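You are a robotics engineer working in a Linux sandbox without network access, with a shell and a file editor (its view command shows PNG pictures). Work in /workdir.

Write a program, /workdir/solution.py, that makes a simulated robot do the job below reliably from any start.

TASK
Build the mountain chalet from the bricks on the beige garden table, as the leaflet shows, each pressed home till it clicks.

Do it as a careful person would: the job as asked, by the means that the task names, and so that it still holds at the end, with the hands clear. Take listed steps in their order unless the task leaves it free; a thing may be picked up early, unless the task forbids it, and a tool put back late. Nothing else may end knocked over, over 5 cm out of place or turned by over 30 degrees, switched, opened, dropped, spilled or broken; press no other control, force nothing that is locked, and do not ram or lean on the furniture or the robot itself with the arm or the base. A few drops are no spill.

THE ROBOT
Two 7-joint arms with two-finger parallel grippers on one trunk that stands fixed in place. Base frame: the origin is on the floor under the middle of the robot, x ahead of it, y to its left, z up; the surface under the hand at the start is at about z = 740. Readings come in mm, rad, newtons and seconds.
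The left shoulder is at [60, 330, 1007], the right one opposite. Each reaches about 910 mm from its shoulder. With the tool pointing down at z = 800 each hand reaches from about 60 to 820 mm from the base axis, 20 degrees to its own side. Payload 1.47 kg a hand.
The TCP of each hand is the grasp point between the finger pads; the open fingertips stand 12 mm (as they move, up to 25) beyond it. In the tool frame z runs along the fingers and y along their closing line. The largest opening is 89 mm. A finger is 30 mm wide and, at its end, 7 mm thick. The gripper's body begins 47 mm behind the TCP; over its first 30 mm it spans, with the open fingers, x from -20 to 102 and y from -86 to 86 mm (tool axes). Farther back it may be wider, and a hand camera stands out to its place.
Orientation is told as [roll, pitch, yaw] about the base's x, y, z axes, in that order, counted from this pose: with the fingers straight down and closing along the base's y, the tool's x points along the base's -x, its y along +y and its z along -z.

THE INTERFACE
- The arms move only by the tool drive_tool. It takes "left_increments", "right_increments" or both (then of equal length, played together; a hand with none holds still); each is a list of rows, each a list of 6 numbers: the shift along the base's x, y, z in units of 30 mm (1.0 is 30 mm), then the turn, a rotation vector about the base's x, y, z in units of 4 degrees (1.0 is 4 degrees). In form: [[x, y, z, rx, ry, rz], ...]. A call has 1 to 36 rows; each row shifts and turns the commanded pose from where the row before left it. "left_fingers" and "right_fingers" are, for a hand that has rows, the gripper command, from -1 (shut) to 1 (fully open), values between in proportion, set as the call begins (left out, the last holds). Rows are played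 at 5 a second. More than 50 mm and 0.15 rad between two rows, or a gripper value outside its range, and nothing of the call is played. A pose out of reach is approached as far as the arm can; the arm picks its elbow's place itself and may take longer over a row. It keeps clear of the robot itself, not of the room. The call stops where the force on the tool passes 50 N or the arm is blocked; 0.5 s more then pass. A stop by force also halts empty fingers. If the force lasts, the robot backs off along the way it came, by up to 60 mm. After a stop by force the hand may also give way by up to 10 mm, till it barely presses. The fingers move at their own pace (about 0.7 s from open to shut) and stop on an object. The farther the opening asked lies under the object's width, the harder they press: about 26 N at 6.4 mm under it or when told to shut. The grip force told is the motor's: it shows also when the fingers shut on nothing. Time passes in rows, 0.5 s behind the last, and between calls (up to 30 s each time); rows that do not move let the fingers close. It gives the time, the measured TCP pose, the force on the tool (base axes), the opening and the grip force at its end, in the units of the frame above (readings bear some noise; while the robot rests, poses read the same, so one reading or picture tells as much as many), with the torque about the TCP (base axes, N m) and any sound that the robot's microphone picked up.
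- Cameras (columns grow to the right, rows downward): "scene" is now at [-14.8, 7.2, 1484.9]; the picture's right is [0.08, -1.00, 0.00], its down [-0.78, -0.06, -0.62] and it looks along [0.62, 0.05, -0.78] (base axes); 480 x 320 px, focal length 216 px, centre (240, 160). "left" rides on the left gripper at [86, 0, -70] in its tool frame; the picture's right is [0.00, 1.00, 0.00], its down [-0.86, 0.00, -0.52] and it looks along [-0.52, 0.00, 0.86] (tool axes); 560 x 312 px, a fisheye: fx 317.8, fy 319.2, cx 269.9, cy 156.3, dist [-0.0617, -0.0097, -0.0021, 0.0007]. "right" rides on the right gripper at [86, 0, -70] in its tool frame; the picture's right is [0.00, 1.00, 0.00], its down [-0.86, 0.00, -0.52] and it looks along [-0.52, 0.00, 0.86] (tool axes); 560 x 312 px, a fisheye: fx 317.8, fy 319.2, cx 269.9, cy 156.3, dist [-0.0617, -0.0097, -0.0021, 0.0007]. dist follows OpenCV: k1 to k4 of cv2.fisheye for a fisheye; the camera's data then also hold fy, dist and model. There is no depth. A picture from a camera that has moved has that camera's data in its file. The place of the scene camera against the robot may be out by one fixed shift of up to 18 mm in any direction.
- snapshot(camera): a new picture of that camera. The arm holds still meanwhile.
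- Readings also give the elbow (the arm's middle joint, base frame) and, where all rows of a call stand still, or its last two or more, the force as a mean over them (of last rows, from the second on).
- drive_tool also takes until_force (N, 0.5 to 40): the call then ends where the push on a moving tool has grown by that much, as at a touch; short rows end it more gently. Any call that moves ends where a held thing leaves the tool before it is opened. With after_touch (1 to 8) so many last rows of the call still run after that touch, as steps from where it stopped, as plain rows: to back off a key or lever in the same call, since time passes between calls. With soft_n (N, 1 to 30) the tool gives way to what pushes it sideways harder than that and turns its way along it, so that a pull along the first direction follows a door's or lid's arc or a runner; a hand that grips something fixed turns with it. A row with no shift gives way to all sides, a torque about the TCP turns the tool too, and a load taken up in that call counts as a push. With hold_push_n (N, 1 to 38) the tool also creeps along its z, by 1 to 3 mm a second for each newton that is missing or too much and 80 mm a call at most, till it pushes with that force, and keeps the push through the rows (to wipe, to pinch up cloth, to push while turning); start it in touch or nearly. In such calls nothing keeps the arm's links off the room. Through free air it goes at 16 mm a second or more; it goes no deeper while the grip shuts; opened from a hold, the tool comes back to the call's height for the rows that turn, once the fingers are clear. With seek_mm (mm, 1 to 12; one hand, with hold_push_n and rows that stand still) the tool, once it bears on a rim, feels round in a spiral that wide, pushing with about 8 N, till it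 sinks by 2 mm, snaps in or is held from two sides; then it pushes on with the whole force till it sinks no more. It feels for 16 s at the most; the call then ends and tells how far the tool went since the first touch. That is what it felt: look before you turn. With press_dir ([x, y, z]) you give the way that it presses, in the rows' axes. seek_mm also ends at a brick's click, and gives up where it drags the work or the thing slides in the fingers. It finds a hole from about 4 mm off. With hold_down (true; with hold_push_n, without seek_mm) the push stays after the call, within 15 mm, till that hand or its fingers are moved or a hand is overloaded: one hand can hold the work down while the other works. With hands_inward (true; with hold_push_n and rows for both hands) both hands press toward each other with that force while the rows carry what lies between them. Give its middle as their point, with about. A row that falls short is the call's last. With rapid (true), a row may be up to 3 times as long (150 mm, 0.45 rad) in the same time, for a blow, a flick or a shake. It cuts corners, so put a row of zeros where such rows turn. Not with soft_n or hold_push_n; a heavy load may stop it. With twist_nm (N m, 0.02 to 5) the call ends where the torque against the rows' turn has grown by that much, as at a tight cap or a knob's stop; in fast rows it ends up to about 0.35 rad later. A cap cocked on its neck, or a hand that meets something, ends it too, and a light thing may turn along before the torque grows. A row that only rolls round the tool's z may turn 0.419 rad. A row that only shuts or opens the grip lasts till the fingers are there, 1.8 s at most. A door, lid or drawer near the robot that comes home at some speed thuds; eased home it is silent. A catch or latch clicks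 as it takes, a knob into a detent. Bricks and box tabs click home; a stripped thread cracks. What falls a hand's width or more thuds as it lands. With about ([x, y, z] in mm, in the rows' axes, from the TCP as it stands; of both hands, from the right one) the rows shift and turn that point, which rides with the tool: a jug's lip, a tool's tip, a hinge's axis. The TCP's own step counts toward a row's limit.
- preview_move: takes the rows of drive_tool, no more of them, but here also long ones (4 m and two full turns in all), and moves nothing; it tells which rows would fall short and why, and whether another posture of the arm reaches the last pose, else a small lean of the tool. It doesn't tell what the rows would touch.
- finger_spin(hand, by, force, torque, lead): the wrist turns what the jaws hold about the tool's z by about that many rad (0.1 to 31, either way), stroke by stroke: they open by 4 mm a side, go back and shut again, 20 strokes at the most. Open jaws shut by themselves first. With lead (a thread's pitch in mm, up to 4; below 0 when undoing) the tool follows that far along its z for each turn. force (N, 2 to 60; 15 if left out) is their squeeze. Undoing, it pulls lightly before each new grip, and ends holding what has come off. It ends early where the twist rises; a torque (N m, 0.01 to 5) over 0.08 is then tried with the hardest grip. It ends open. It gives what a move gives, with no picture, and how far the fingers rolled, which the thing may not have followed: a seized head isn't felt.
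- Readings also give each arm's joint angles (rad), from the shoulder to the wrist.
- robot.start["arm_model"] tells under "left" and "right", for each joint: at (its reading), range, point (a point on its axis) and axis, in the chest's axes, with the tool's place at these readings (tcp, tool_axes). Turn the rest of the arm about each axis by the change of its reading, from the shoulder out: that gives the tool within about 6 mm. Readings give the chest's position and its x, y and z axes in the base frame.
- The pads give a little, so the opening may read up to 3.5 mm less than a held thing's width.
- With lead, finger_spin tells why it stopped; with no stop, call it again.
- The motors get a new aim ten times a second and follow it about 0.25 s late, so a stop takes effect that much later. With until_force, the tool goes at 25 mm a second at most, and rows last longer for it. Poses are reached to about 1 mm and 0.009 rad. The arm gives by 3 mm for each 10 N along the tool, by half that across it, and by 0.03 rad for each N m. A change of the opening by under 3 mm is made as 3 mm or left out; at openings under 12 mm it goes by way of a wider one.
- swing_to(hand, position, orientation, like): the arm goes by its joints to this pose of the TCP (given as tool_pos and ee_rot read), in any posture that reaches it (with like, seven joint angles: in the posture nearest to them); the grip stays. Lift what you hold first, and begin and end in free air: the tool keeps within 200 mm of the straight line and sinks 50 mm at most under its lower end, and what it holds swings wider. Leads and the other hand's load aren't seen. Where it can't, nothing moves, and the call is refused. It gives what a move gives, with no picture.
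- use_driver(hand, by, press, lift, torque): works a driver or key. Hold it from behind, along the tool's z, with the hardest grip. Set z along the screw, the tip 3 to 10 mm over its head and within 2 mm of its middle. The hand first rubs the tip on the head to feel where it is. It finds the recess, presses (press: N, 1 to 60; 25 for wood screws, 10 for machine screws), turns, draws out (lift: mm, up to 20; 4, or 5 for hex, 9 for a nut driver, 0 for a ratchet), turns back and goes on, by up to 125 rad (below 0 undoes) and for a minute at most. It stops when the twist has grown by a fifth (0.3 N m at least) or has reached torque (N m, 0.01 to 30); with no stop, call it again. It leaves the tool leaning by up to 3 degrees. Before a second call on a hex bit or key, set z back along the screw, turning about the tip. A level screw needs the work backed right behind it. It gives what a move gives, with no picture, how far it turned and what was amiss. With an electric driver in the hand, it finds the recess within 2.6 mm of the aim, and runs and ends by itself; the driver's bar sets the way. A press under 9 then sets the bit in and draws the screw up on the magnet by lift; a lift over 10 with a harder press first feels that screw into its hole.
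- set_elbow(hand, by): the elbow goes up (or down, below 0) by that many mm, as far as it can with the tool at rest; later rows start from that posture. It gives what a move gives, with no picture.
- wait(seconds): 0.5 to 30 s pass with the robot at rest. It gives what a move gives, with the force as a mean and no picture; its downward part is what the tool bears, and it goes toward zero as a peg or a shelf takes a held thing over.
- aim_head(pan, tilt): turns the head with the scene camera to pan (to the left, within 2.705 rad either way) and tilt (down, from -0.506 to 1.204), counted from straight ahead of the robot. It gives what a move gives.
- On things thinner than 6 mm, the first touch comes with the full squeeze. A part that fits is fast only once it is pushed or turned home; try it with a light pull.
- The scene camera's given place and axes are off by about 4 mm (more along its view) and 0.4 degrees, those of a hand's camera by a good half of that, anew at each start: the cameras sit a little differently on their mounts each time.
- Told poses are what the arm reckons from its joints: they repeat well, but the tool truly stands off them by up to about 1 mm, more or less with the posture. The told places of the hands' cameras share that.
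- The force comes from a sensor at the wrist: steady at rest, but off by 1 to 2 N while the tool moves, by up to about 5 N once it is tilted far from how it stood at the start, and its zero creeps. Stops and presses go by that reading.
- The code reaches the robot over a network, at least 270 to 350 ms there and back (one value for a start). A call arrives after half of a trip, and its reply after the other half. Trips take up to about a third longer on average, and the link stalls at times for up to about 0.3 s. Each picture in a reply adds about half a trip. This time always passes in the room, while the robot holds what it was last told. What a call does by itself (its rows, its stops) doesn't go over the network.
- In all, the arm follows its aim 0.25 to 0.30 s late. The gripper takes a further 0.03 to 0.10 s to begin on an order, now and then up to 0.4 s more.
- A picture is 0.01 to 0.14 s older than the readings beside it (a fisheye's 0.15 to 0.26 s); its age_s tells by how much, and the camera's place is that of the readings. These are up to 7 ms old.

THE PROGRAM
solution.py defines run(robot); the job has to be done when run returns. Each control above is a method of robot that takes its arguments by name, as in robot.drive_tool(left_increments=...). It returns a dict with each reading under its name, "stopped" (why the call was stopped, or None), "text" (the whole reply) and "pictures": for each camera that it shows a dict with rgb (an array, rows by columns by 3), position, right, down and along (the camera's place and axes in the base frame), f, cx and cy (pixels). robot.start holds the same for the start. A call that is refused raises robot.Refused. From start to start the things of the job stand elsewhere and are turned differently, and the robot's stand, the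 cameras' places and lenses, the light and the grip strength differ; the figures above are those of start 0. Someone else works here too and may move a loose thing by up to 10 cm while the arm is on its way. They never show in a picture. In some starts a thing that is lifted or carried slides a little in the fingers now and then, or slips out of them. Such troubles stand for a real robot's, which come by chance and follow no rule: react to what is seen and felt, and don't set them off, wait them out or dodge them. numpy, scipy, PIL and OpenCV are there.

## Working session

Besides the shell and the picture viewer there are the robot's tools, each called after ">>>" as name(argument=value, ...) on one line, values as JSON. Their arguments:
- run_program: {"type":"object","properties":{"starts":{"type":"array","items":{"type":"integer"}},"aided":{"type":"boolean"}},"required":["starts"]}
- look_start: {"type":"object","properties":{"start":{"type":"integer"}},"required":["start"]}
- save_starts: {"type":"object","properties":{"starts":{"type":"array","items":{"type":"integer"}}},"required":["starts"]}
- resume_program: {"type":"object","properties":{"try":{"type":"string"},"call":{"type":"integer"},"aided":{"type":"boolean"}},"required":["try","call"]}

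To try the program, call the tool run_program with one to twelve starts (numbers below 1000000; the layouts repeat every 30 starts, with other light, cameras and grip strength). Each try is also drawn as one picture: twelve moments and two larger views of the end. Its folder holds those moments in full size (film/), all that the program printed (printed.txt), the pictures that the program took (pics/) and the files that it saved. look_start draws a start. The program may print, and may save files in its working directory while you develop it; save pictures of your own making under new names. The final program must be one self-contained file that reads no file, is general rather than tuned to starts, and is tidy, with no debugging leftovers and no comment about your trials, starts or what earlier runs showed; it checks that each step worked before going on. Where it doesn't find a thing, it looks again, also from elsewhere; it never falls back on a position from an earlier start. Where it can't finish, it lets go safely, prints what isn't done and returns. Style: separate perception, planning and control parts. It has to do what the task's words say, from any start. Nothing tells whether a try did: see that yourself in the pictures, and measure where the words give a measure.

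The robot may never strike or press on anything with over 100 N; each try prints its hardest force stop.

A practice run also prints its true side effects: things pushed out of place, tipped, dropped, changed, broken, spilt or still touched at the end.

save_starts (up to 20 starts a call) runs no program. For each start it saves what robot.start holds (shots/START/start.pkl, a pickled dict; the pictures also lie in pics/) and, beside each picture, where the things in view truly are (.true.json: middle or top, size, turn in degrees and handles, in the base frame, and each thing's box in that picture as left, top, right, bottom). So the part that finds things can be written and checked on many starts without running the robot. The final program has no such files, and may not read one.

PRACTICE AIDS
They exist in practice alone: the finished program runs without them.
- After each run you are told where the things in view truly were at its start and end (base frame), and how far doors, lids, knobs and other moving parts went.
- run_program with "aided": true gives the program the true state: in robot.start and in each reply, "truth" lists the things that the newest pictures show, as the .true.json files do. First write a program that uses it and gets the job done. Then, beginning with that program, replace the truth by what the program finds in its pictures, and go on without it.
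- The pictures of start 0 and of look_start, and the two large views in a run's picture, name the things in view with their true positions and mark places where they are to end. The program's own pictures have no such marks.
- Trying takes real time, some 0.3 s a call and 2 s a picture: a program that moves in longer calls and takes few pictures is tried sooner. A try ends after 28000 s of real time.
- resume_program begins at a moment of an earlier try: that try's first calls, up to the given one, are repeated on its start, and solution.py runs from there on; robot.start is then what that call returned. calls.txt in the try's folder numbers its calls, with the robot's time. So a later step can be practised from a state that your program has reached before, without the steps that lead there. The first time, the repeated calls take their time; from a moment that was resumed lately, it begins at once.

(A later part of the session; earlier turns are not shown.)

```bash
cd /workdir && sed -n 300,560p src/d_find.py
```

```text
    def likely(self):
        return self.agreement > 0.65 and self.shown > 0.3

    @property
    def exact(self):
        return self.agreement > 0.65 and self.support > SURE_SUPPORT


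class SiteFinder:
    """Finds the site in a view: the plate with the bricks that are built on it."""
    SURROUND = np.array([point for point in grid(np.arange(-72, 73, 4), np.arange(-56, 57, 4), [0.0])
                         if abs(point[0]) == 72 or abs(point[1]) == 56])

    def __init__(self, view, parts, usable, blockers=(), height_doubt=1.0):
        self.view, self.parts, self.usable, self.blockers = view, parts, usable, blockers
        self.height_doubt = height_doubt

    def track(self, guess):
        """Finds it near where it was. The studs look alike, so it is also tried one stud aside."""
        fit = self.fit(guess)
        unmoved = fit.exact and fit.pose.near(guess, 5, 2)
        if not fit.exact:
            fit = max(fit, self.fit(self._align(guess, 22, 10)), key=lambda found: found.merit)
        aside = [fit.pose @ Pose(PITCH * direction(angle), np.eye(3)) for angle in range(0, 360, 90)]
        rivals = [self.fit(pose) for pose in aside if self.rate(pose).agreement > fit.agreement - 0.1]
        return max([fit, *rivals], key=lambda found: found.merit + 0.3 * (unmoved and found is fit))

    def search(self):
        """Finds it anywhere in the picture, from its green; None if there is none."""
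        green = ndimage.binary_opening(self.view.coloured("green") & self.usable)
        regions, count = ndimage.label(grown(green, 4))
        if not count:
            return None
        green &= regions == np.bincount(regions.ravel())[1:].argmax() + 1
        spot = np.median(self.view.on_plane(TABLE_Z + PLATE_HEIGHT, green), axis=0)
        guesses = [self._align(self._align(Pose.flat(*spot[:2], TABLE_Z, yaw), 50, 25), 12, 8)
                   for yaw in range(0, 180 if len(self.parts) == 1 else 360, 45)]
        return max(map(self.fit, guesses), key=lambda found: found.merit)

    def rate(self, pose, support=0.0):
        values, shown = [], []
        for evidence, points in self._clouds(pose):
            pixels = self.view.project(points)
            values.append(self.view.read(evidence, pixels))
            shown.append(self.view.frames(pixels) & self.view.read(self.usable, pixels))
        values, shown = np.concatenate(values), np.concatenate(shown)
        return SiteFit(pose, support, values[shown].sum() / max(shown.sum(), 30), shown.mean())

    def _clouds(self, pose):
        """For each colour, the evidence for it and the points that should show it.

        The glossy walls of the bricks may mirror the plate, so green does not speak against them.
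        """
        view, scene = self.view, [*self.blockers, *(part.within(pose) for part in self.parts)]
        green = view.coloured("green")
        clouds = [(np.where(green, -3.0, 1.0), pose.outward(self.SURROUND))]
        for colour, wall in itertools.product(sorted({part.kind.colour for part in self.parts}), (False, True)):
            points = [(pose @ part.pose).outward(part.kind.shape.faces[part.kind.shape.on_wall == wall][::3])
                      for part in self.parts if part.kind.colour == colour]
            evidence = np.where(view.coloured(colour) | green & wall, 1.0, np.minimum(-view.bareness - green, -0.4))
            clouds.append((evidence, np.vstack(points)))
        return [(evidence * self.usable, points[view.unhidden(points, scene)]) for evidence, points in clouds]

    def _align(self, guess, reach, turn_reach):
        """Shifts and turns the guess till its colours fall on those of the picture."""
        clouds = [(evidence, points - guess.origin) for evidence, points in self._clouds(guess)]
        shift, yaw = np.zeros(3), 0.0
        while reach > 2:
            shifts, yaws = shift + level_shifts(reach, reach / 4), yaw + np.linspace(-1, 1, 5) * turn_reach
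            scores = sweep(self.view, clouds, guess.origin, shifts, yaws)
            row, column = np.unravel_index(scores.argmax(), scores.shape)
            shift, yaw = shifts[column], yaws[row]
            reach, turn_reach = reach / 2.5, turn_reach / 2.5
        return guess.nudged(np.array([*shift, 0, 0, yaw]))

    def fit(self, guess, tilt_doubt=0.4):
        pose = guess
        for reaches in ((4, 3, 2), (1.5, 1, 0.8)):
            level = Pose.flat(*pose.origin[:2], TABLE_Z, pose.yaw)
            spreads = (5, 5, self.height_doubt, tilt_doubt, tilt_doubt, 4)
            pose, support = fit_pose([self.view], self.parts, level, spreads, reaches, self.blockers, level.step_to(pose))
        return self.rate(pose, support)


def fit_held(view, kind, expected, blockers=()):
    """Fits the brick between the fingers; gives its pose in the tool's frame and its support.

    The pads fix all but its shift along the tool's x and z and its turn about the tool's y. One
    picture tells a small turn badly from a shift, and the studs look alike after a shift by one of
    them, so a turn or a long shift has to fit clearly better to count.
    """
    body = [Part(kind, HERE)]
    in_camera = view.camera.inverse() @ view.tool
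    own = view.coloured(kind.colour)

    def refined(start, turn_doubt):
        track = Track(view, body, view.tool @ expected.nudged(start), blockers)
        change = adjust([track], lambda change: [in_camera @ expected.nudged(change)],
                        (4, 0.4, 3, 0.2, turn_doubt, 0.2), (3, 2, 1.2, 0.8), start)
        return expected.nudged(change), track.support(in_camera @ expected.nudged(change))

    def coverage(start):
        return view.read(own, view.project((view.tool @ expected.nudged(start)).outward(kind.shape.wire))).mean()

    def merit(found):
        return found[1] - 0.03 * max(abs(found[0].origin[0] - expected.origin[0]) - 4, 0)

    def best(turns, count, turn_doubt):
        starts = grid(np.arange(-12, 13, 3), [0], np.arange(-9, 16, 3), [0], turns, [0])
        starts = sorted(starts, key=lambda start: coverage(start) - 0.004 * np.linalg.norm(start))[-count:]
        return max((refined(start, turn_doubt) for start in [np.zeros(6), *starts]), key=merit)

    unturned = best([0], 10, 0.15)
    if unturned[1] > 0.72:
        return unturned
    turned = best(np.arange(-36, 37, 6), 25, 5.0)
    return turned if merit(turned) > merit(unturned) + 0.12 else unturned


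def calibrate_mount(tools, sights, mount, site):
    """Corrects a hand camera's pose on its tool from the site's pose in several of its pictures."""
    def misses(change):
        placed = site.nudged(np.array([*change[6:8], 0, *change[8:]])).inverse()
        errors = [placed @ tool @ mount.nudged(change[:6]) @ sight for tool, sight in zip(tools, sights)]
        return np.concatenate([change / (2, 2, 3, 0.25, 0.25, 0.25, 10, 10, 0.2, 0.2, 10),
                               *(error.origin / 0.3 for error in errors),
                               *(error.rotation / 0.15 for error in errors)])

    return mount.nudged(least_squares(misses, np.zeros(11)).x[:6])


class World:
    """What is known of the table: the leaflet, the site, what is built, and the loose bricks.

    A stray is a brick that has fallen or been missed, and is not known to stand on the table.
    """
    TRUSTED_DOUBT = 450

    def __init__(self, table):
        self.table = table
        self.site = None
        self.site_lost = True
        self.built = []
        self.sightings = []
        self.strays = []

    @property
    def loose(self):
        return [sighting.part for sighting in self.sightings]

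    @property
    def structure(self):
        return [part.within(self.site) for part in (BARE_PLATE, *self.built)] if self.site else []

    @property
    def height(self):
        """How high the house is by now."""
        return (BARE_PLATE, *self.built)[-1].hull[:, 2].max()

    def sighting_of(self, brick):
        return next(sighting for sighting in self.sightings if sighting.part is brick)

    def forget(self, brick):
        self.sightings = [sighting for sighting in self.sightings if sighting.part is not brick]
        self.strays = [stray for stray in self.strays if stray is not brick]

    def expect(self, brick, view=None):
        """Takes note of a standing brick that was put there, or was examined last in this view."""
        self.sightings.append(Sighting(brick, 0.0, 0.0 if view else self.TRUSTED_DOUBT, view))

    def make_room(self, brick):
        """Forgets whatever was taken to stand where this brick is."""
        for other in self.loose:
            if same_colour(other.kind, brick.kind) and np.linalg.norm(other.middle - brick.middle) < 22:
                self.forget(other)

    def look_alikes(self, kind):
        return [brick for brick in self.loose if brick.kind is not kind and same_colour(brick.kind, kind)]

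    def lies_on(self, brick, seat, distance, angle):
        place = self.site @ seat.pose
        return brick.kind is seat.kind and any(place.near(brick.pose @ symmetry, distance, angle)
                                               for symmetry in symmetries(brick.kind))

    def site_finder(self, view, held=None, height_doubt=1.0):
        usable = self.table.open_top(view)
        if held:
            usable &= ~grown(view.fill(held.hull), 3)
        return SiteFinder(view, [BARE_PLATE, *self.built], usable, [held] if held else [], height_doubt)

    def stray_finder(self, kind):
        return StrayFinder(kind, self.table, self.structure, self.loose)

    def place_site(self, pose):
        """Takes a new pose of the plate. A bare one looks alike from both sides and keeps its front."""
        former = self.site.yaw if self.site else -90.0
        yaw = pose.yaw if self.built else former + wrap(pose.yaw - former, 180)
        self.site, self.site_lost = Pose.flat(*pose.origin[:2], TABLE_Z, yaw), False

    def locate_site(self, view, held=None, height_doubt=1.0):
        """Measures the site's pose in a close view; None if the view does not show it exactly."""
        finder = self.site_finder(view, held, height_doubt)
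        fit = finder.track(self.site)
        if not fit.exact:
            fit = finder.search()
        if not (fit and fit.likely):
            return None
        self.place_site(fit.pose)
        return fit.pose @ Pose.flat(0, 0, 0, self.site.yaw - fit.pose.yaw) if fit.exact else None

    def site_hangs(self, view, held, rise):
        """Whether the site has come along with the brick in the hand, which has just risen so far."""
        finder = self.site_finder(view, held, height_doubt=4.0)
        fits = [finder.fit(self.site.shifted(height * UP), tilt_doubt=2.0) for height in (0, rise)]
        site = max(fits, key=lambda found: found.merit).pose
        return site.outward(self.site.inward(held.pose.origin))[2] - held.pose.origin[2] > rise / 2

    def standoff(self, view, seat):
        """How far above its place the brick stands that was set on a seat; None if it is not there."""
        site = self.locate_site(view, seat.within(self.site))
        if not site:
            return None
        place, others = site @ seat.pose, [part.within(site) for part in (BARE_PLATE, *self.built)]
        fits = [fit_pose([view], [Part(seat.kind, HERE)], place, (0.2, 0.2, 4, 0.3, 0.3, 0.1), (2, 1.2, 0.8), others,
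                         np.array([0, 0, height, 0, 0, 0])) for height in (0, STUD_HEIGHT)]
        pose, support = max(fits, key=lambda found: found[1])
        return pose.origin[2] - place.origin[2] if support > SURE_SUPPORT else None

    def observe(self, view):
        finder = self.site_finder(view)
        self._update_site(finder)
        usable = finder.usable
        for part in (*self.structure[1:], *self.strays):
            usable = usable & ~grown(view.fill(part.hull), 3)
        self._update_bricks(BrickFinder(view, usable))

    def _update_site(self, finder):
        """Gives up the site's known place only if the view clearly speaks against it."""
        view = finder.view
        green, to_beat = view.coloured("green") & finder.usable, -np.inf
        if not self.site_lost:
            check = max(finder.rate(self.site), finder.fit(self.site), key=lambda found: found.merit)
            green &= ~grown(view.fill(self.structure[0].hull), 8)
            self.site_lost, to_beat = check.shown > 0.5 and check.agreement < 0.2, check.merit + 0.6
        if self.site_lost or ndimage.binary_erosion(green, iterations=2).sum() > 150:
            fit = finder.search()
            if fit and fit.likely and (self.site_lost or fit.shown > 0.6 and fit.merit > to_beat):
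                self.place_site(fit.pose)

    def _update_bricks(self, finder):
        fresh = [sighting for sighting in finder.find_all() if sighting.doubt < 2500 and (
            self.site_lost or PLATE.shape.distance(self.site.inward(sighting.part.pose.origin)) > 4)]
        kept = []
        for old in self.sightings:
            rivals = [new for new in fresh if np.linalg.norm(new.part.middle - old.part.middle) < 24]
            if any(new.doubt < max(old.doubt, self.TRUSTED_DOUBT) for new in rivals):
                continue
            if rivals or finder.doubt(old.part) > min(max(old.doubt, 200) + 150, self.TRUSTED_DOUBT):
                kept.append(old)
                fresh = [new for new in fresh if new not in rivals]
        self.sightings = kept + fresh
```

```bash
cd /workdir && cat src/e_plan.py | head -290
```

```text
# ---------------------------------------------------------------------------------------------
# Planning
# ---------------------------------------------------------------------------------------------

SIDES = {"left": 1, "right": -1}
SHOULDERS = {side: np.array([60.0, 330.0 * sign, 1007.0]) for side, sign in SIDES.items()}
TOOL_LENGTH = 247.0
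WRIST_OFFSET = 76.0
SHORTEST_STRETCH, LONGEST_STRETCH = 280.0, 637.0
WIDEST_TWIST = 160.0
FULL_OPENING = 88.8
FINGERTIP_HEIGHT = 7.0
CARRY_HEIGHT = 36.0
HOVER_HEIGHT = 32.0
RELEASE_ROOM = 10.0


def tool_pose(position, heading, lean=0.0):
    """A hand whose camera looks along the heading; leaning raises the camera's side."""
    return Pose(np.array(position, float), turn(z=heading) @ turn(y=lean) @ FINGERS_DOWN)


PARKED = {side: tool_pose((300, 480 * sign, 1000), 85 * sign) for side, sign in SIDES.items()}
PARKED_POSTURE = np.radians([-15, -40, -12, 145, -9, 75, -115])
SURVEY = [(side, tool_pose((x, y * sign, 1030), heading * sign, -14))
          for side, sign in SIDES.items() for x, y, heading in ((410, 110, 0), (390, 370, 35))]


def heading_of(tool):
    return bearing(tool.axes[:, 1]) - 90


def twist_of(side, tool):
    """How far the last joint is turned, about: zero when the camera looks back at the shoulder."""
    return wrap(heading_of(tool) - bearing(tool.origin - SHOULDERS[side]) - 180)


def twisted(side, position, twist, lean=0.0):
    return tool_pose(position, twist + bearing(position - SHOULDERS[side]) + 180, lean)


def wrist_of(side, tool):
    """The wrist's middle: it stands off the tool's axis, toward the shoulder."""
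    return tool.outward(WRIST_OFFSET * unit(LEVEL * tool.inward(SHOULDERS[side])) - TOOL_LENGTH * UP)


def stretch_of(side, tool):
    return float(np.linalg.norm(wrist_of(side, tool) - SHOULDERS[side]))


def reaches(side, tool, spare=0.0):
    steep = tool.axes[2, 2] < -np.cos(np.radians(20))
    return (SIDES[side] * tool.origin[1] > -280
            and SHORTEST_STRETCH < stretch_of(side, tool) < LONGEST_STRETCH - spare
            and abs(twist_of(side, tool)) < (WIDEST_TWIST if steep else 85) - spare / 2)


def drawn_in(side, tool, distance):
    return tool.shifted(-distance * direction(bearing(tool.origin - SHOULDERS[side])))


def within_reach(side, tool):
    while stretch_of(side, tool) > LONGEST_STRETCH + 3:
        tool = drawn_in(side, tool, 4)
    return tool


def backed(tool, distance):
    return tool.shifted(-distance * tool.axes[:, 2])


def swivelled(tool, pivot, angle):
    return Pose.flat(*pivot, angle) @ tool.shifted(-pivot)


def between(side, start, end, shares):
    """Poses on the straight way from start to end; the hand turns the way its last joint can."""
    twists = [twist_of(side, tool) for tool in (start, end)]
    tilts = [Pose(tool.origin, turn(z=-heading_of(tool)) @ tool.axes @ FINGERS_DOWN).rotation
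             for tool in (start, end)]
    for share in shares:
        origin, twist, tilt = ((1 - share) * a + share * b for a, b in ((start.origin, end.origin), twists, tilts))
        yield Pose(origin, twisted(side, origin, twist).axes @ FINGERS_DOWN @ turn(*tilt) @ FINGERS_DOWN)


def turning(side, start, end):
    """The angle that the hand turns through on the way from start to end, at most."""
    poses = list(between(side, start, end, np.linspace(0, 1, 5)))
    return 4 * max(np.linalg.norm((a.inverse() @ b).rotation) for a, b in zip(poses, poses[1:]))


class Hand:
    """Boxes, in the tool's frame, that hold the gripper at some opening and the brick in it."""

    def __init__(self, opening, held=None):
        tip, pad = fingertip_reach(opening), opening / 2
        boxes = [((-20, -pad - 42, -77), (20, pad + 42, tip - 50)),
                 ((20, -35, -110), (102, 35, -47)),
                 ((-42, -pad - 42, -150), (42, pad + 42, -70)),
                 ((-52, -52, -300), (52, 52, -150))]
        for x, inner, outer, top, bottom in ((15, pad, pad + 7, tip - 18, tip),
                                             (16, pad, pad + 13, tip - 38, tip - 18),
                                             (19, pad - 3, pad + 30, tip - 55, tip - 32)):
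            boxes += [((-x, inner, top), (x, outer, bottom)), ((-x, -outer, top), (x, -inner, bottom))]
        if held:
            boxes.append((held.hull.min(0), held.hull.max(0)))
        low, high = np.array(boxes, float).transpose(1, 0, 2)
        self.middles, self.halves = (low + high) / 2, (high - low) / 2
        self.laden = held is not None

    def distances(self, points):
        outside = np.maximum(abs(points[:, None] - self.middles) - self.halves, 0)
        return np.sqrt((outside ** 2).sum(-1).min(1))

    def height(self, tool):
        """How far its lowest point lies above the table."""
        return (tool.outward(self.middles)[:, 2] - self.halves @ abs(tool.axes[2])).min() - TABLE_Z


class Obstacles:
    """Parts that the hand has to keep clear of; the leaflet's place is known less well."""
    FAR = 25.0

    def __init__(self, parts):
        self.parts = list(parts)
        self.skins = [part.pose.outward(part.kind.shape.skin) for part in self.parts]
        self.middles = np.array([skin.mean(0) for skin in self.skins])
        self.radii = np.array([np.linalg.norm(skin - skin.mean(0), axis=1).max() for skin in self.skins])

    def gaps(self, hand, tool):
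        gaps = np.full(len(self.parts), self.FAR)
        for index in np.flatnonzero(hand.distances(tool.inward(self.middles)) < self.radii + self.FAR):
            points = tool.inward(self.skins[index])
            points = points[(abs(points[:, :2]) < 135).all(1)]
            doubt = 7.0 if self.parts[index].kind is LEAFLET else 0.0
            gaps[index] = hand.distances(points).min(initial=self.FAR + doubt) - doubt
        return gaps

    def gap(self, hand, tool):
        return self.gaps(hand, tool).min()


def at_height(side, tool, height):
    return within_reach(side, tool.shifted((height - tool.origin[2]) * UP))


def crossings(side, start, goal, hand):
    """Ways through the air from above the start to above the goal, the most direct first.

    A brick is kept low over the table for as much of its way as it can be.
    """
    low, last_low = (tool.origin[2] + max(0.0, CARRY_HEIGHT - hand.height(tool)) for tool in (start, goal))
    if last_low < low + 15 or not hand.laden:
        yield [at_height(side, start, low), at_height(side, goal, last_low)]
    detours = itertools.product((0, 30, 60, 100, 150), (0, 50, 100, 170))
    for rise, retreat in sorted(detours, key=lambda detour: detour[0] + 0.8 * detour[1]):
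        high = max(low, last_low) + rise
        first, last = at_height(side, start, high), at_height(side, goal, high)
        if retreat:
            inner = [drawn_in(side, tool, min(retreat, flat_distance(tool.origin, SHOULDERS[side]) - 300))
                     for tool in (first, last)]
            yield [first, *inner, last]
            continue
        for middle in between(side, first, last, (0.7, 0.5, 0.3) if hand.laden and high >= low + 15 else ()):
            yield [at_height(side, start, low), at_height(side, middle, low), middle, last]
        yield [first, last]


def plan_route(side, start, goal, hand, obstacles):
    """Waypoints to the goal that keep clear of the obstacles and pass above any loose brick."""
    leaving, arriving = (min(12.0, obstacles.gap(hand, tool) - 1) for tool in (start, goal))
    passing = min(max(leaving, 5.0), max(arriving, 2.0))

    def clear(first, last, margin, floor):
        count = int(max(np.linalg.norm(last.origin - first.origin) / 10, turning(side, first, last) / 5)) + 2
        return all(obstacles.gap(hand, tool) >= margin and hand.height(tool) > floor
                   for tool in between(side, first, last, np.linspace(0, 1, count)))

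    for crossing in crossings(side, start, goal, hand):
        route = [start, *crossing, goal]
        margins = [min(leaving, passing), *[passing] * (len(crossing) - 1), min(passing, arriving)]
        floors = [-np.inf, *[CARRY_HEIGHT - 6] * (len(crossing) - 1), -np.inf]
        if all(map(clear, route, route[1:], margins, floors)):
            return route[1:]
    return None


@dataclass(frozen=True, eq=False)
class Grip:
    """A way to take a brick: the hand's pose, its opening before and after, and the brick in it."""
    side: str
    tool: Pose
    opening: float
    width: float
    held: Part
    slop: float = 0.0
    cost: float = 0.0

    @property
    def square(self):
        """Whether the brick sits level and in the middle, with the fingertips clear of the studs below."""
        pose = self.held.pose
        clearance = pose.origin[2] - fingertip_reach(self.width)
        return pose.tilt > 176 and abs(pose.origin[0]) < 5.5 and STUD_HEIGHT + 0.5 < clearance < 14


@dataclass(frozen=True, eq=False)
class Move:
    """A brick's way from the table to its seat or, with no seat, to a better place on the table."""
    brick: Part
    grip: Grip
    release: Pose
    seat: Part = None


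def width_along(kind, axis):
    return float(np.ptp(kind.shape.hull @ axis))


def turns_left(brick):
    """How often a brick that is let go like this has yet to be turned over till it stands."""
    on_lip = brick.kind is SLOPE and brick.pose.axes[2, 0] < -0.3
    return 0 if brick.pose.tilt < 55 else 1 if abs(brick.pose.tilt - 90) < 18 and not on_lip else 2


def laying(grip, lean):
    """The tool with this lean that has its brick as low over the origin as it can, and a cost.

    The cost grows with how far the brick then tips and drops when it is let go.
    """
    tool = tool_pose(TABLE_Z * UP, 0, lean)
    brick = grip.held.within(tool)
    rise = TABLE_Z - brick.hull[:, 2].min()
    drop = max(0.0, 1 - Hand(grip.opening).height(tool) - rise)
    tipping = abs(brick.pose.tilt - (0, 90, brick.pose.tilt)[turns_left(brick)])
    return tool.shifted((rise + drop) * UP - LEVEL * brick.middle), tipping / 10 + drop / 2 + abs(lean) / 15


class Planner:
    """Chooses the next move from what the world shows now."""
    LEANS = (0, 12, 24, 34, 42, 50)
    SLOPS = (0, -10, 10, -20, 20)
    TURNING_LEANS = (0, 15, -15, 30, -25, 45, -32, 56)

    def __init__(self, world):
        self.world = world
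        self.failures = []
        self.leaflet = world.table.leaflet
        self.only_leaflet = Obstacles([self.leaflet])

    def obstacles(self, without=None, structure=None):
        loose = [brick for brick in (*self.world.loose, *self.world.strays) if brick is not without]
        return Obstacles([self.leaflet, *(structure or self.world.structure), *loose])

    def can_go(self, side, tool, spare=0.0):
        wrist = wrist_of(side, tool)
        floor = self.world.height if flat_distance(wrist, self.world.site.origin) < 130 else COURSE
        return reaches(side, tool, spare) and wrist[2] > TABLE_Z + floor + 70 and not any(
            side == other and np.hypot(*pose.inward(tool.origin)[:2]) < 15 and tool.near(pose, 90, 8)
            for other, pose in self.failures)

    def seatings(self, seat, site=None, spare=0.0):
        """The hands that can fill a seat, with the tool's pose in the brick's frame; the best first.

        The fingers hold the brick a little to its outer side, clear of its neighbour.
        """
        place = (site or self.world.site) @ seat.pose
        outward = seat.pose.axes[0] * np.sign(seat.pose.origin[0])
        width = width_along(seat.kind, (0, 1, 0))
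        hand = Hand(width + RELEASE_ROOM)
        options = []
        for side, heading in itertools.product(SIDES, range(0, 360, min(180, seat.kind.symmetry))):
            local = tool_pose((FINGERTIP_HEIGHT + fingertip_reach(width)) * UP + 1.5 * outward, heading)
            tool = place @ local
            if (all(self.can_go(side, backed(tool, height), spare) for height in (0, HOVER_HEIGHT))
                    and self.only_leaflet.gap(hand, tool) > 3 + spare):
                cost = (max(abs(twist_of(side, tool)) - 120, 0) / 20 + max(stretch_of(side, tool) - 580, 0) / 25
                        - direction(heading) @ outward)
                options.append((cost, side, local))
        return [option[1:] for option in sorted(options, key=lambda option: option[0])]

    def workable(self, seats, site=None, spare=0.0):
        return all(self.seatings(seat, site, spare) for seat in seats)

    def next_move(self, seat, favourite=None):
        """The move that brings a brick of the seat's kind to it, or nearer; None if there is none."""
        def rank(brick):
            favoured = favourite and flat_distance(brick.middle, favourite.middle) < 25
```

```bash
cd /workdir && sed -n 291,533p src/e_plan.py; cat src/f_control.py
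```

```text
            return 0 if favoured else flat_distance(brick.middle, self.world.site.origin)

        bricks = sorted((brick for brick in self.world.loose if brick.kind is seat.kind), key=rank)
        ways = (self._direct, self._staged, lambda brick, _: self._unblocked(brick, self.grips),
                lambda *task: self._staged(*task, awkward=True))
        move = next(filter(None, (way(brick, seat) for way in ways for brick in bricks)), None)
        return move and move.seat and self._rescue(move) or move

    def _clear_grip(self, side, tool, aligned, brick, obstacles, slop=0.0, gap=2.0):
        """The grip at this pose with the widest opening that fits between the obstacles, if any."""
        if not (self.can_go(side, tool) and reaches(side, backed(tool, 30), -3)):
            return None
        held = brick.within(aligned.inverse())
        width = float(np.ptp(held.hull[:, 1]))
        for room in (14, 8):
            opening = width + room + 0.5 * abs(slop)
            hand = Hand(opening)
            if hand.height(tool) > 1 and all(obstacles.gap(hand, backed(tool, back)) > gap for back in (0, 25)):
                return Grip(side, tool, opening, width, held, slop)
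        return None

    def _direct(self, brick, seat, seatings=None, obstacles=None, gap=2.0):
        obstacles = obstacles or self.obstacles(without=brick)
        for side, local in seatings or self.seatings(seat):
            poses = [brick.pose @ symmetry for symmetry in symmetries(brick.kind)]
            for pose in sorted(poses, key=lambda pose: abs(twist_of(side, pose @ local))):
                grip = self._clear_grip(side, pose @ local, pose @ local, Part(brick.kind, pose), obstacles, gap=gap)
                if grip:
                    return Move(brick, grip, self.world.site @ seat.pose @ local, seat)
        return None

    def grips(self, brick, obstacles, awkward=False):
        """All ways to take a brick off the table, the surest first."""
        options = []
        for axis, lean, slop, flip, side in itertools.product((1, 0), self.LEANS, self.SLOPS, (0, 180), SIDES):
            by_lip = brick.kind is SLOPE and axis == 0
            if by_lip and not awkward:
                continue
            heading = bearing(brick.pose.axes[:, axis]) - 90 + flip
            sine = np.sin(np.radians(lean))
            tip = brick.middle - 11 * sine * direction(heading)
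            tip[2] = TABLE_Z + (2 + 15 * sine if by_lip else max(FINGERTIP_HEIGHT, 3 + 15 * sine))
            aligned = backed(tool_pose(tip, heading, lean), fingertip_reach(width_along(brick.kind, np.eye(3)[axis])))
            tool = swivelled(aligned, brick.middle, slop)
            if reaches(side, tool):
                cost = lean / 10 + abs(slop) / 5 + 0.3 * (axis == 0) + 10 * by_lip + stretch_of(side, tool) / 500
                options.append((cost, side, tool, aligned, slop))
        for _, side, tool, aligned, slop in sorted(options, key=lambda option: option[0]):
            grip = self._clear_grip(side, tool, aligned, brick, obstacles, slop)
            if grip:
                yield grip

    def _spots(self, brick, keep_out=()):
        """Free places on the table, those on the way from the brick to the site first."""
        spots = grid(np.arange(380, 800, 20), np.arange(-600, 601, 20), [TABLE_Z])
        others = [*(other.middle for other in self.world.loose if other is not brick), *keep_out]
        room = np.linalg.norm(spots[:, None, :2] - np.reshape(others, (-1, 3))[:, :2], axis=-1).min(1, initial=200)
        from_site = np.linalg.norm(spots - self.world.site.origin, axis=1)
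        cost = np.linalg.norm(spots - brick.middle, axis=1) + from_site + 12 * np.maximum(90 - room, 0)
        free = (room > 62) & (from_site > 125) & (self.world.table.margin(spots) > 55)
        return spots[free][np.argsort(cost[free])]

    def set_down(self, brick, grips, seat, keep_out=()):
        """A move with one of the grips to a place from which the brick can go straight to the seat."""
        seatings = self.seatings(seat)
        house = [part.within(self.world.site) for part in (BARE_PLATE, *CHALET)]
        now, later = self.obstacles(without=brick), self.obstacles(without=brick, structure=house)
        spots = self._spots(brick, keep_out)
        for grip in itertools.islice(grips, 6):
            hand = Hand(grip.opening, grip.held)
            resting = Pose.flat(*brick.middle[:2], TABLE_Z).inverse() @ grip.tool
            yaws = sorted(range(-180, 180, 20), key=abs)
            for spot, yaw in itertools.product(spots, yaws):
                tool = Pose.flat(*spot, yaw) @ resting
                laid = grip.held.within(tool)
                if (self.can_go(grip.side, tool, 10)
                        and any(reaches(side, laid.pose @ symmetry @ local, 24)
                                for side, local in seatings for symmetry in symmetries(brick.kind))
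                        and now.gap(hand, tool) > 8 and self._direct(laid, seat, seatings, later, gap=9)):
                    return Move(brick, grip, tool)
        return None

    def _staged(self, brick, seat, awkward=False):
        return self.set_down(brick, self.grips(brick, self.obstacles(without=brick), awkward), seat)

    def clear_away(self, brick, keep_out=()):
        """A move that takes a brick out of the way, to where it will be handy later."""
        seats = [seat for seat in CHALET if seat.kind is brick.kind and seat not in self.world.built]
        return seats and self.set_down(brick, self.grips(brick, self.obstacles(without=brick)), seats[0], keep_out)

    def _unblocked(self, brick, grips):
        """A move that takes away a loose brick which is in the way of the grips on this one."""
        fixed = Obstacles([self.leaflet, *self.world.structure])
        around = self.obstacles(without=brick)
        for grip in itertools.islice(grips(brick, fixed), 4):
            gaps = around.gaps(Hand(grip.opening), grip.tool)
            for other in itertools.compress(around.parts, gaps < 4):
                move = other in self.world.loose and self.clear_away(other, [brick.middle])
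                if move:
                    return move
        return None

    def _rescue(self, move):
        """A move that takes away a loose brick which the house would shut in once the seat is filled."""
        grown_house = Obstacles([self.leaflet, *self.world.structure, move.seat.within(self.world.site)])
        for brick in self.world.loose:
            if (brick is not move.brick and flat_distance(brick.middle, self.world.site.origin) < 190
                    and not any(grip.slop == 0 for grip in self.grips(brick, grown_house))):
                rescue = self.clear_away(brick)
                if rescue:
                    return rescue
        return None

    def better_site(self, seats):
        """The nearest place for the plate at which all these seats can be filled with ease."""
        site, table = self.world.site, self.world.table
        shifts = level_shifts(140, 10)
        for shift in shifts[np.argsort(np.linalg.norm(shifts, axis=1))]:
            moved = site.shifted(shift)
            corners = moved.outward(PLATE.shape.corners)
            if (shift[0] <= 0 and table.margin(corners).min() > 40 and self.workable(seats[::-1], moved, 9)
                    and LEAFLET.shape.distance(self.leaflet.pose.inward(corners)).min() > 10):
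                return moved
        return None

    def _holds(self, brick, obstacles):
        """All ways to take a brick that lies anyhow, closing along one of its edges; the surest first."""
        options = []
        for axis, sign, lean, across, depth, side in itertools.product(
                range(3), (1, -1), self.TURNING_LEANS, (0, -8, 8), (4, -1, -5), SIDES):
            line = sign * brick.pose.axes[:, axis]
            roll = np.degrees(np.arcsin(np.clip(line[2], -1, 1)))
            axes = turn(z=bearing(line) - 90) @ turn(x=roll) @ turn(y=lean) @ FINGERS_DOWN
            reach = fingertip_reach(width_along(brick.kind, np.eye(3)[axis]))
            aligned = Pose(Pose(brick.middle, axes).outward((across, 0, depth - reach)), axes)
            uneven = axis == 2 or axis == 0 and brick.kind is SLOPE
            for slop in self.SLOPS if abs(roll) < 38 else ():
                tool = swivelled(aligned, brick.middle, slop)
                if reaches(side, tool):
                    cost = abs(lean) / 15 + abs(across) / 3 + abs(slop) / 3 + (4 - depth) ** 2 / 20 + 3 * uneven
                    options.append((cost + stretch_of(side, tool) / 300, side, tool, aligned, slop))
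                    break
        for cost, side, tool, aligned, slop in sorted(options, key=lambda option: option[0]):
            grip = self._clear_grip(side, tool, aligned, brick, obstacles, slop)
            if grip:
                yield replace(grip, cost=cost)

    def _releases(self, grip, tool, brick):
        """The places on the open table, near to a brick, for a tool as it is laying its own."""
        obstacles, hand = self.obstacles(without=brick), Hand(grip.opening, grip.held)
        for spot, yaw in itertools.product(self._spots(brick), sorted(range(-180, 180, 30), key=abs)):
            release = Pose.flat(*spot[:2], 0, heading_of(grip.tool) + yaw) @ tool
            if self.can_go(grip.side, release, 50) and all(
                    obstacles.gap(hand, backed(release, back)) > 12 for back in (0, 30, 60)):
                yield release

    def put_away(self, grip, tool):
        """Where a hand can lay down the brick that it holds, as nearly upright as it can."""
        layings = sorted((laying(grip, lean) for lean in self.TURNING_LEANS),
                         key=lambda option: (turns_left(grip.held.within(option[0])), option[1]))
        releases = (self._releases(grip, option[0], grip.held.within(tool)) for option in layings)
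        return next(itertools.chain.from_iterable(releases), None)

    def _turned_over(self, brick, obstacles):
        options = []
        for grip, lean in itertools.product(self._holds(brick, obstacles), self.TURNING_LEANS):
            tool, cost = laying(grip, lean)
            left = turns_left(grip.held.within(tool))
            if left < max(turns_left(brick), 1):
                options.append(((left, grip.cost + cost), grip, tool))
        moves = (Move(brick, grip, release) for _, grip, tool in sorted(options, key=lambda option: option[0])[:10]
                 for release in self._releases(grip, tool, brick))
        return next(moves, None)

    def righting(self, brick):
        """A move that stands a stray brick on the open table, or is a step toward that.

        If it cannot be turned over where it lies, it is first carried to a place where it can.
        """
        obstacles = self.obstacles(without=brick)
        move = self._turned_over(brick, obstacles)
        if move:
            return move
        for grip in itertools.islice(self._holds(brick, obstacles), 3):
            tool, _ = laying(grip, np.degrees(np.arcsin(grip.tool.axes[2, 0])))
            for release in itertools.islice(self._releases(grip, tool, brick), 0, 400, 11):
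                laid = grip.held.within(release)
                if self._turned_over(laid.shifted((TABLE_Z - laid.hull[:, 2].min()) * UP), obstacles):
                    return Move(brick, grip, release)
        return self._unblocked(brick, self._holds)

    def press_hold(self, seat, heading):
        """The pose of shut fingers on the studs of a brick that is home, turned least from the heading."""
        place = self.world.site @ seat.pose
        top = place.outward(seat.kind.shape.studs.mean(0) * (0.5, 1, 1)) + (STUD_HEIGHT + fingertip_reach(0)) * UP
        return tool_pose(top, place.yaw + 90 * round((heading - place.yaw) / 90))

    def drag_hold(self, shift):
        """A hand and its pose with shut fingers on the site, from which it can draw the site along."""
        hand, site = Hand(0.0), self.world.site
        spots = [(x, y, PLATE_HEIGHT) for x in range(-48, 49, 16) for y in range(-32, 33, 16)]
        spots += [seat.pose.outward(seat.kind.shape.studs.mean(0)) for seat in self.world.built[:3]]
        spots = site.outward(spots) + (STUD_HEIGHT + fingertip_reach(0)) * UP
        obstacles = Obstacles([self.leaflet, *self.world.structure])
        ahead = site.origin + 30 * unit(shift)
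        for spot in sorted(spots, key=lambda spot: flat_distance(spot, ahead)):
            for side, twist in itertools.product(sorted(SIDES, key=lambda side: -SIDES[side] * spot[1]),
                                                 (-120, 120, -80, 80, -40, 40, 0)):
                tool = twisted(side, spot, twist)
                if (all(self.can_go(side, pose, 2) for pose in (backed(tool, 20), tool.shifted(shift)))
                        and obstacles.gap(hand, backed(tool, 6)) > 5):
                    return side, tool
        return None

    def in_the_way(self, target):
        """The loose bricks that the plate would meet on its way to the target."""
        site = self.world.site
        poses = [site.shifted(share * (target.origin - site.origin)) for share in (0.25, 0.5, 0.75, 1)]
        return [brick for brick in self.world.loose
                if any(PLATE.shape.distance(pose.inward(brick.hull)).min() < 6 for pose in poses)]

    def lookouts(self, spots):
        """Hands and poses to search from: first near the spots, then all over the table."""
        near = [(spot, twist, 150) for spot in spots for twist in (-140, 100)]
        far = [(np.array([x, y]), twist, 170) for twist in (-150, 110) for y in range(-500, 501, 200) for x in (520, 740)]
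        for number, (place, twist, height) in enumerate(near + far):
            if number == len(near):
                yield from SURVEY
            side = "left" if place[1] > 0 else "right"
            tool = self.viewpoint(side, place, SIDES[side] * twist, height)
            if tool:
                yield side, tool

    def viewpoint(self, side, spot, twist, height, ahead=20.0):
        """A pose from which the hand's camera sees the spot, as near over it as the arm can go."""
        obstacles, hand = self.obstacles(), Hand(FULL_OPENING)
        over = twisted(side, np.array([*spot[:2], TABLE_Z + height]), twist)
        over = over.shifted(ahead * direction(heading_of(over)))
        for distance in range(0, 300, 10):
            tool = drawn_in(side, over, distance)
            if self.can_go(side, tool) and obstacles.gap(hand, tool) > 15:
                return tool
        return None


# ---------------------------------------------------------------------------------------------
# Control
# ---------------------------------------------------------------------------------------------

STILL = np.zeros(6)


class Trouble(Exception):
    """A step did not go as planned: the job has to look again and plan anew."""


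class Arm:
    """Moves one arm. Each move is counted from the measured pose, so that errors do not add up."""
    ROW_UNITS = np.repeat([30.0, 4.0], 3)
    MOST_ROWS = 36
    TURN_PER_ROW = 7.0
    FAST, SLOW = 38.0, 9.0
    SAG_OUTWARD = 0.25

    def __init__(self, robot, side):
        self.robot, self.side, self.reading = robot, side, robot.start
        self.heard_click = False

    def _read(self, name):
        return np.array(self.reading[f"{self.side}_{name}"], float)

    @property
    def tool(self):
        return Pose(self._read("tool_pos"), Rotation.from_euler("xyz", self._read("ee_rot")).as_matrix() @ FINGERS_DOWN)

    @property
    def opening(self):
        return float(self._read("opening"))

    @property
    def lift(self):
        """The upward force on the tool."""
        return self._read("ft_force")[2]

    @property
    def flipped(self):
        """Whether the wrist has come back from a lean the wrong way round; it then reaches little."""
        roll, bend = self._read("joint angles")[4:6]
        return bend < 0 and abs(roll) > np.pi / 2

    def _listen(self):
        """A brick clicks as it goes home, and pops if it comes off again."""
        sounds = "".join(re.findall("heard:.*", self.reading["text"]))
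        for sound in re.findall("click|pop", sounds):
            self.heard_click = sound == "click"

    def _drive(self, steps, opening=None, **options):
        """Plays the steps as rows; gives the reason if the robot stopped them."""
        rows = (np.array(steps) / self.ROW_UNITS).tolist()
        if opening is not None:
            options[f"{self.side}_fingers"] = float(np.clip(2 * opening / FULL_OPENING - 1, -1, 1))
        for first in range(0, len(rows), self.MOST_ROWS):
            options[f"{self.side}_increments"] = rows[first:first + self.MOST_ROWS]
            self.reading = self.robot.drive_tool(**options)
            self._listen()
            if self.reading["stopped"]:
                break
        return self.reading["stopped"]

    def _steps(self, start, end, pace):
        """Steps of about pace mm from one pose to another, with a soft start and end."""
        size = max(np.linalg.norm(end.origin - start.origin) / pace, turning(self.side, start, end) / self.TURN_PER_ROW)
        lengths = [0, 0.5, *[1.0] * int(size), 0.5] if size > 0.3 else [0, 1]
        poses = list(between(self.side, start, end, np.cumsum(lengths) / sum(lengths)))
        return [a.step_to(b) for a, b in zip(poses, poses[1:])]

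    def follow(self, route, opening=None, pace=FAST, **options):
        """Goes through the poses of the route; gives the reason if it has not come to the last."""
        steps = []
        for start, end in zip([self.tool, *route], route):
            if not start.near(end, 0.1, 0.1):
                steps += [*self._steps(start, end, pace), STILL]
        stopped = self._drive([*steps, STILL], opening, **options)
        if stopped or not self.tool.near(route[-1], 6, 3):
            return f"the {self.side} arm did not get there: {stopped or 'out of reach'}"
        return None

    def swing_to(self, goal, posture):
        """Goes to the goal by its joints, into the posture from which it reaches the whole table."""
        if self.tool.near(goal, 10, 10) and abs(self._read("joint angles") - posture).max() < 0.6:
            return
        angles = Rotation.from_matrix(goal.axes @ FINGERS_DOWN).as_euler("xyz")
        try:
            self.reading = self.robot.swing_to(hand=self.side, position=goal.origin.tolist(),
                                               orientation=angles.tolist(), like=posture.tolist())
        except self.robot.Refused:
            self.follow([goal])

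    def set_fingers(self, opening):
        self._drive([STILL] * 3, opening)

    def settle(self, goal):
        """Takes up the small error that a move leaves."""
        for gain in (1.0, 0.7, 0.7, 0.7):
            error = self.tool.step_to(goal)
            if np.hypot(*error[:2]) < 0.35 and abs(error[2]) < 0.8 and self.tool.near(goal, 1, 0.6):
                break
            self._drive([gain * error, STILL])

    def touch(self, goal, force):
        """Goes straight toward the goal till it feels the force; gives how far it fell short."""
        self._drive(self._steps(self.tool, goal, 5.0), until_force=force)
        return float(np.linalg.norm(self.tool.origin - goal.origin))

    def shift(self, shift):
        self._drive([*self._steps(self.tool, self.tool.shifted(shift), self.SLOW), STILL])

    def press(self, lowest, gates):
        """Pushes down toward the lowest point, step by step, till something clicks; then unloads.

        A gate is a force and a depth: if by that force the tool has not sunk so deep since the
        first touch, it gives up. The arm sags outward under load, so each step also draws it in.
        """
        start, idle, ordered = self.tool.origin, self.lift, np.zeros(3)
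        inward = -direction(bearing(start - SHOULDERS[self.side]))
        self.heard_click, touch = False, None
        while not self.heard_click and self.tool.origin[2] > lowest[2] and ordered[2] > -60:
            height, load = self.tool.origin[2], self.lift - idle
            touch = (touch or (height, load)) if load > 1.5 else None
            if touch and any(load - touch[1] > force and touch[0] - height < depth for force, depth in gates):
                break
            step = 0.7 * LEVEL * (lowest - self.tool.origin)
            step += 3.5 * (self.SAG_OUTWARD * inward - UP) if touch else -1.6 * UP
            if self._drive([np.append(step, np.zeros(3)), STILL]):
                return self.heard_click
            ordered += step
        self._drive([np.append(self.tool.origin - start - ordered, np.zeros(3)) / 2] * 2 + [STILL])
        return self.heard_click

    def drag(self, shift, force):
        """Bears down on what the fingertips touch and draws it along."""
        sideways = self._steps(self.tool, self.tool.shifted(shift), 4.0)
        down = np.array([0, 0, -force / 1.4, 0, 0, 0])
        stopped = self._drive([down / 2, down / 2, STILL, *sideways, STILL, -down, STILL])
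        if stopped:
            raise Trouble(f"the plate would not slide: {stopped}")
```

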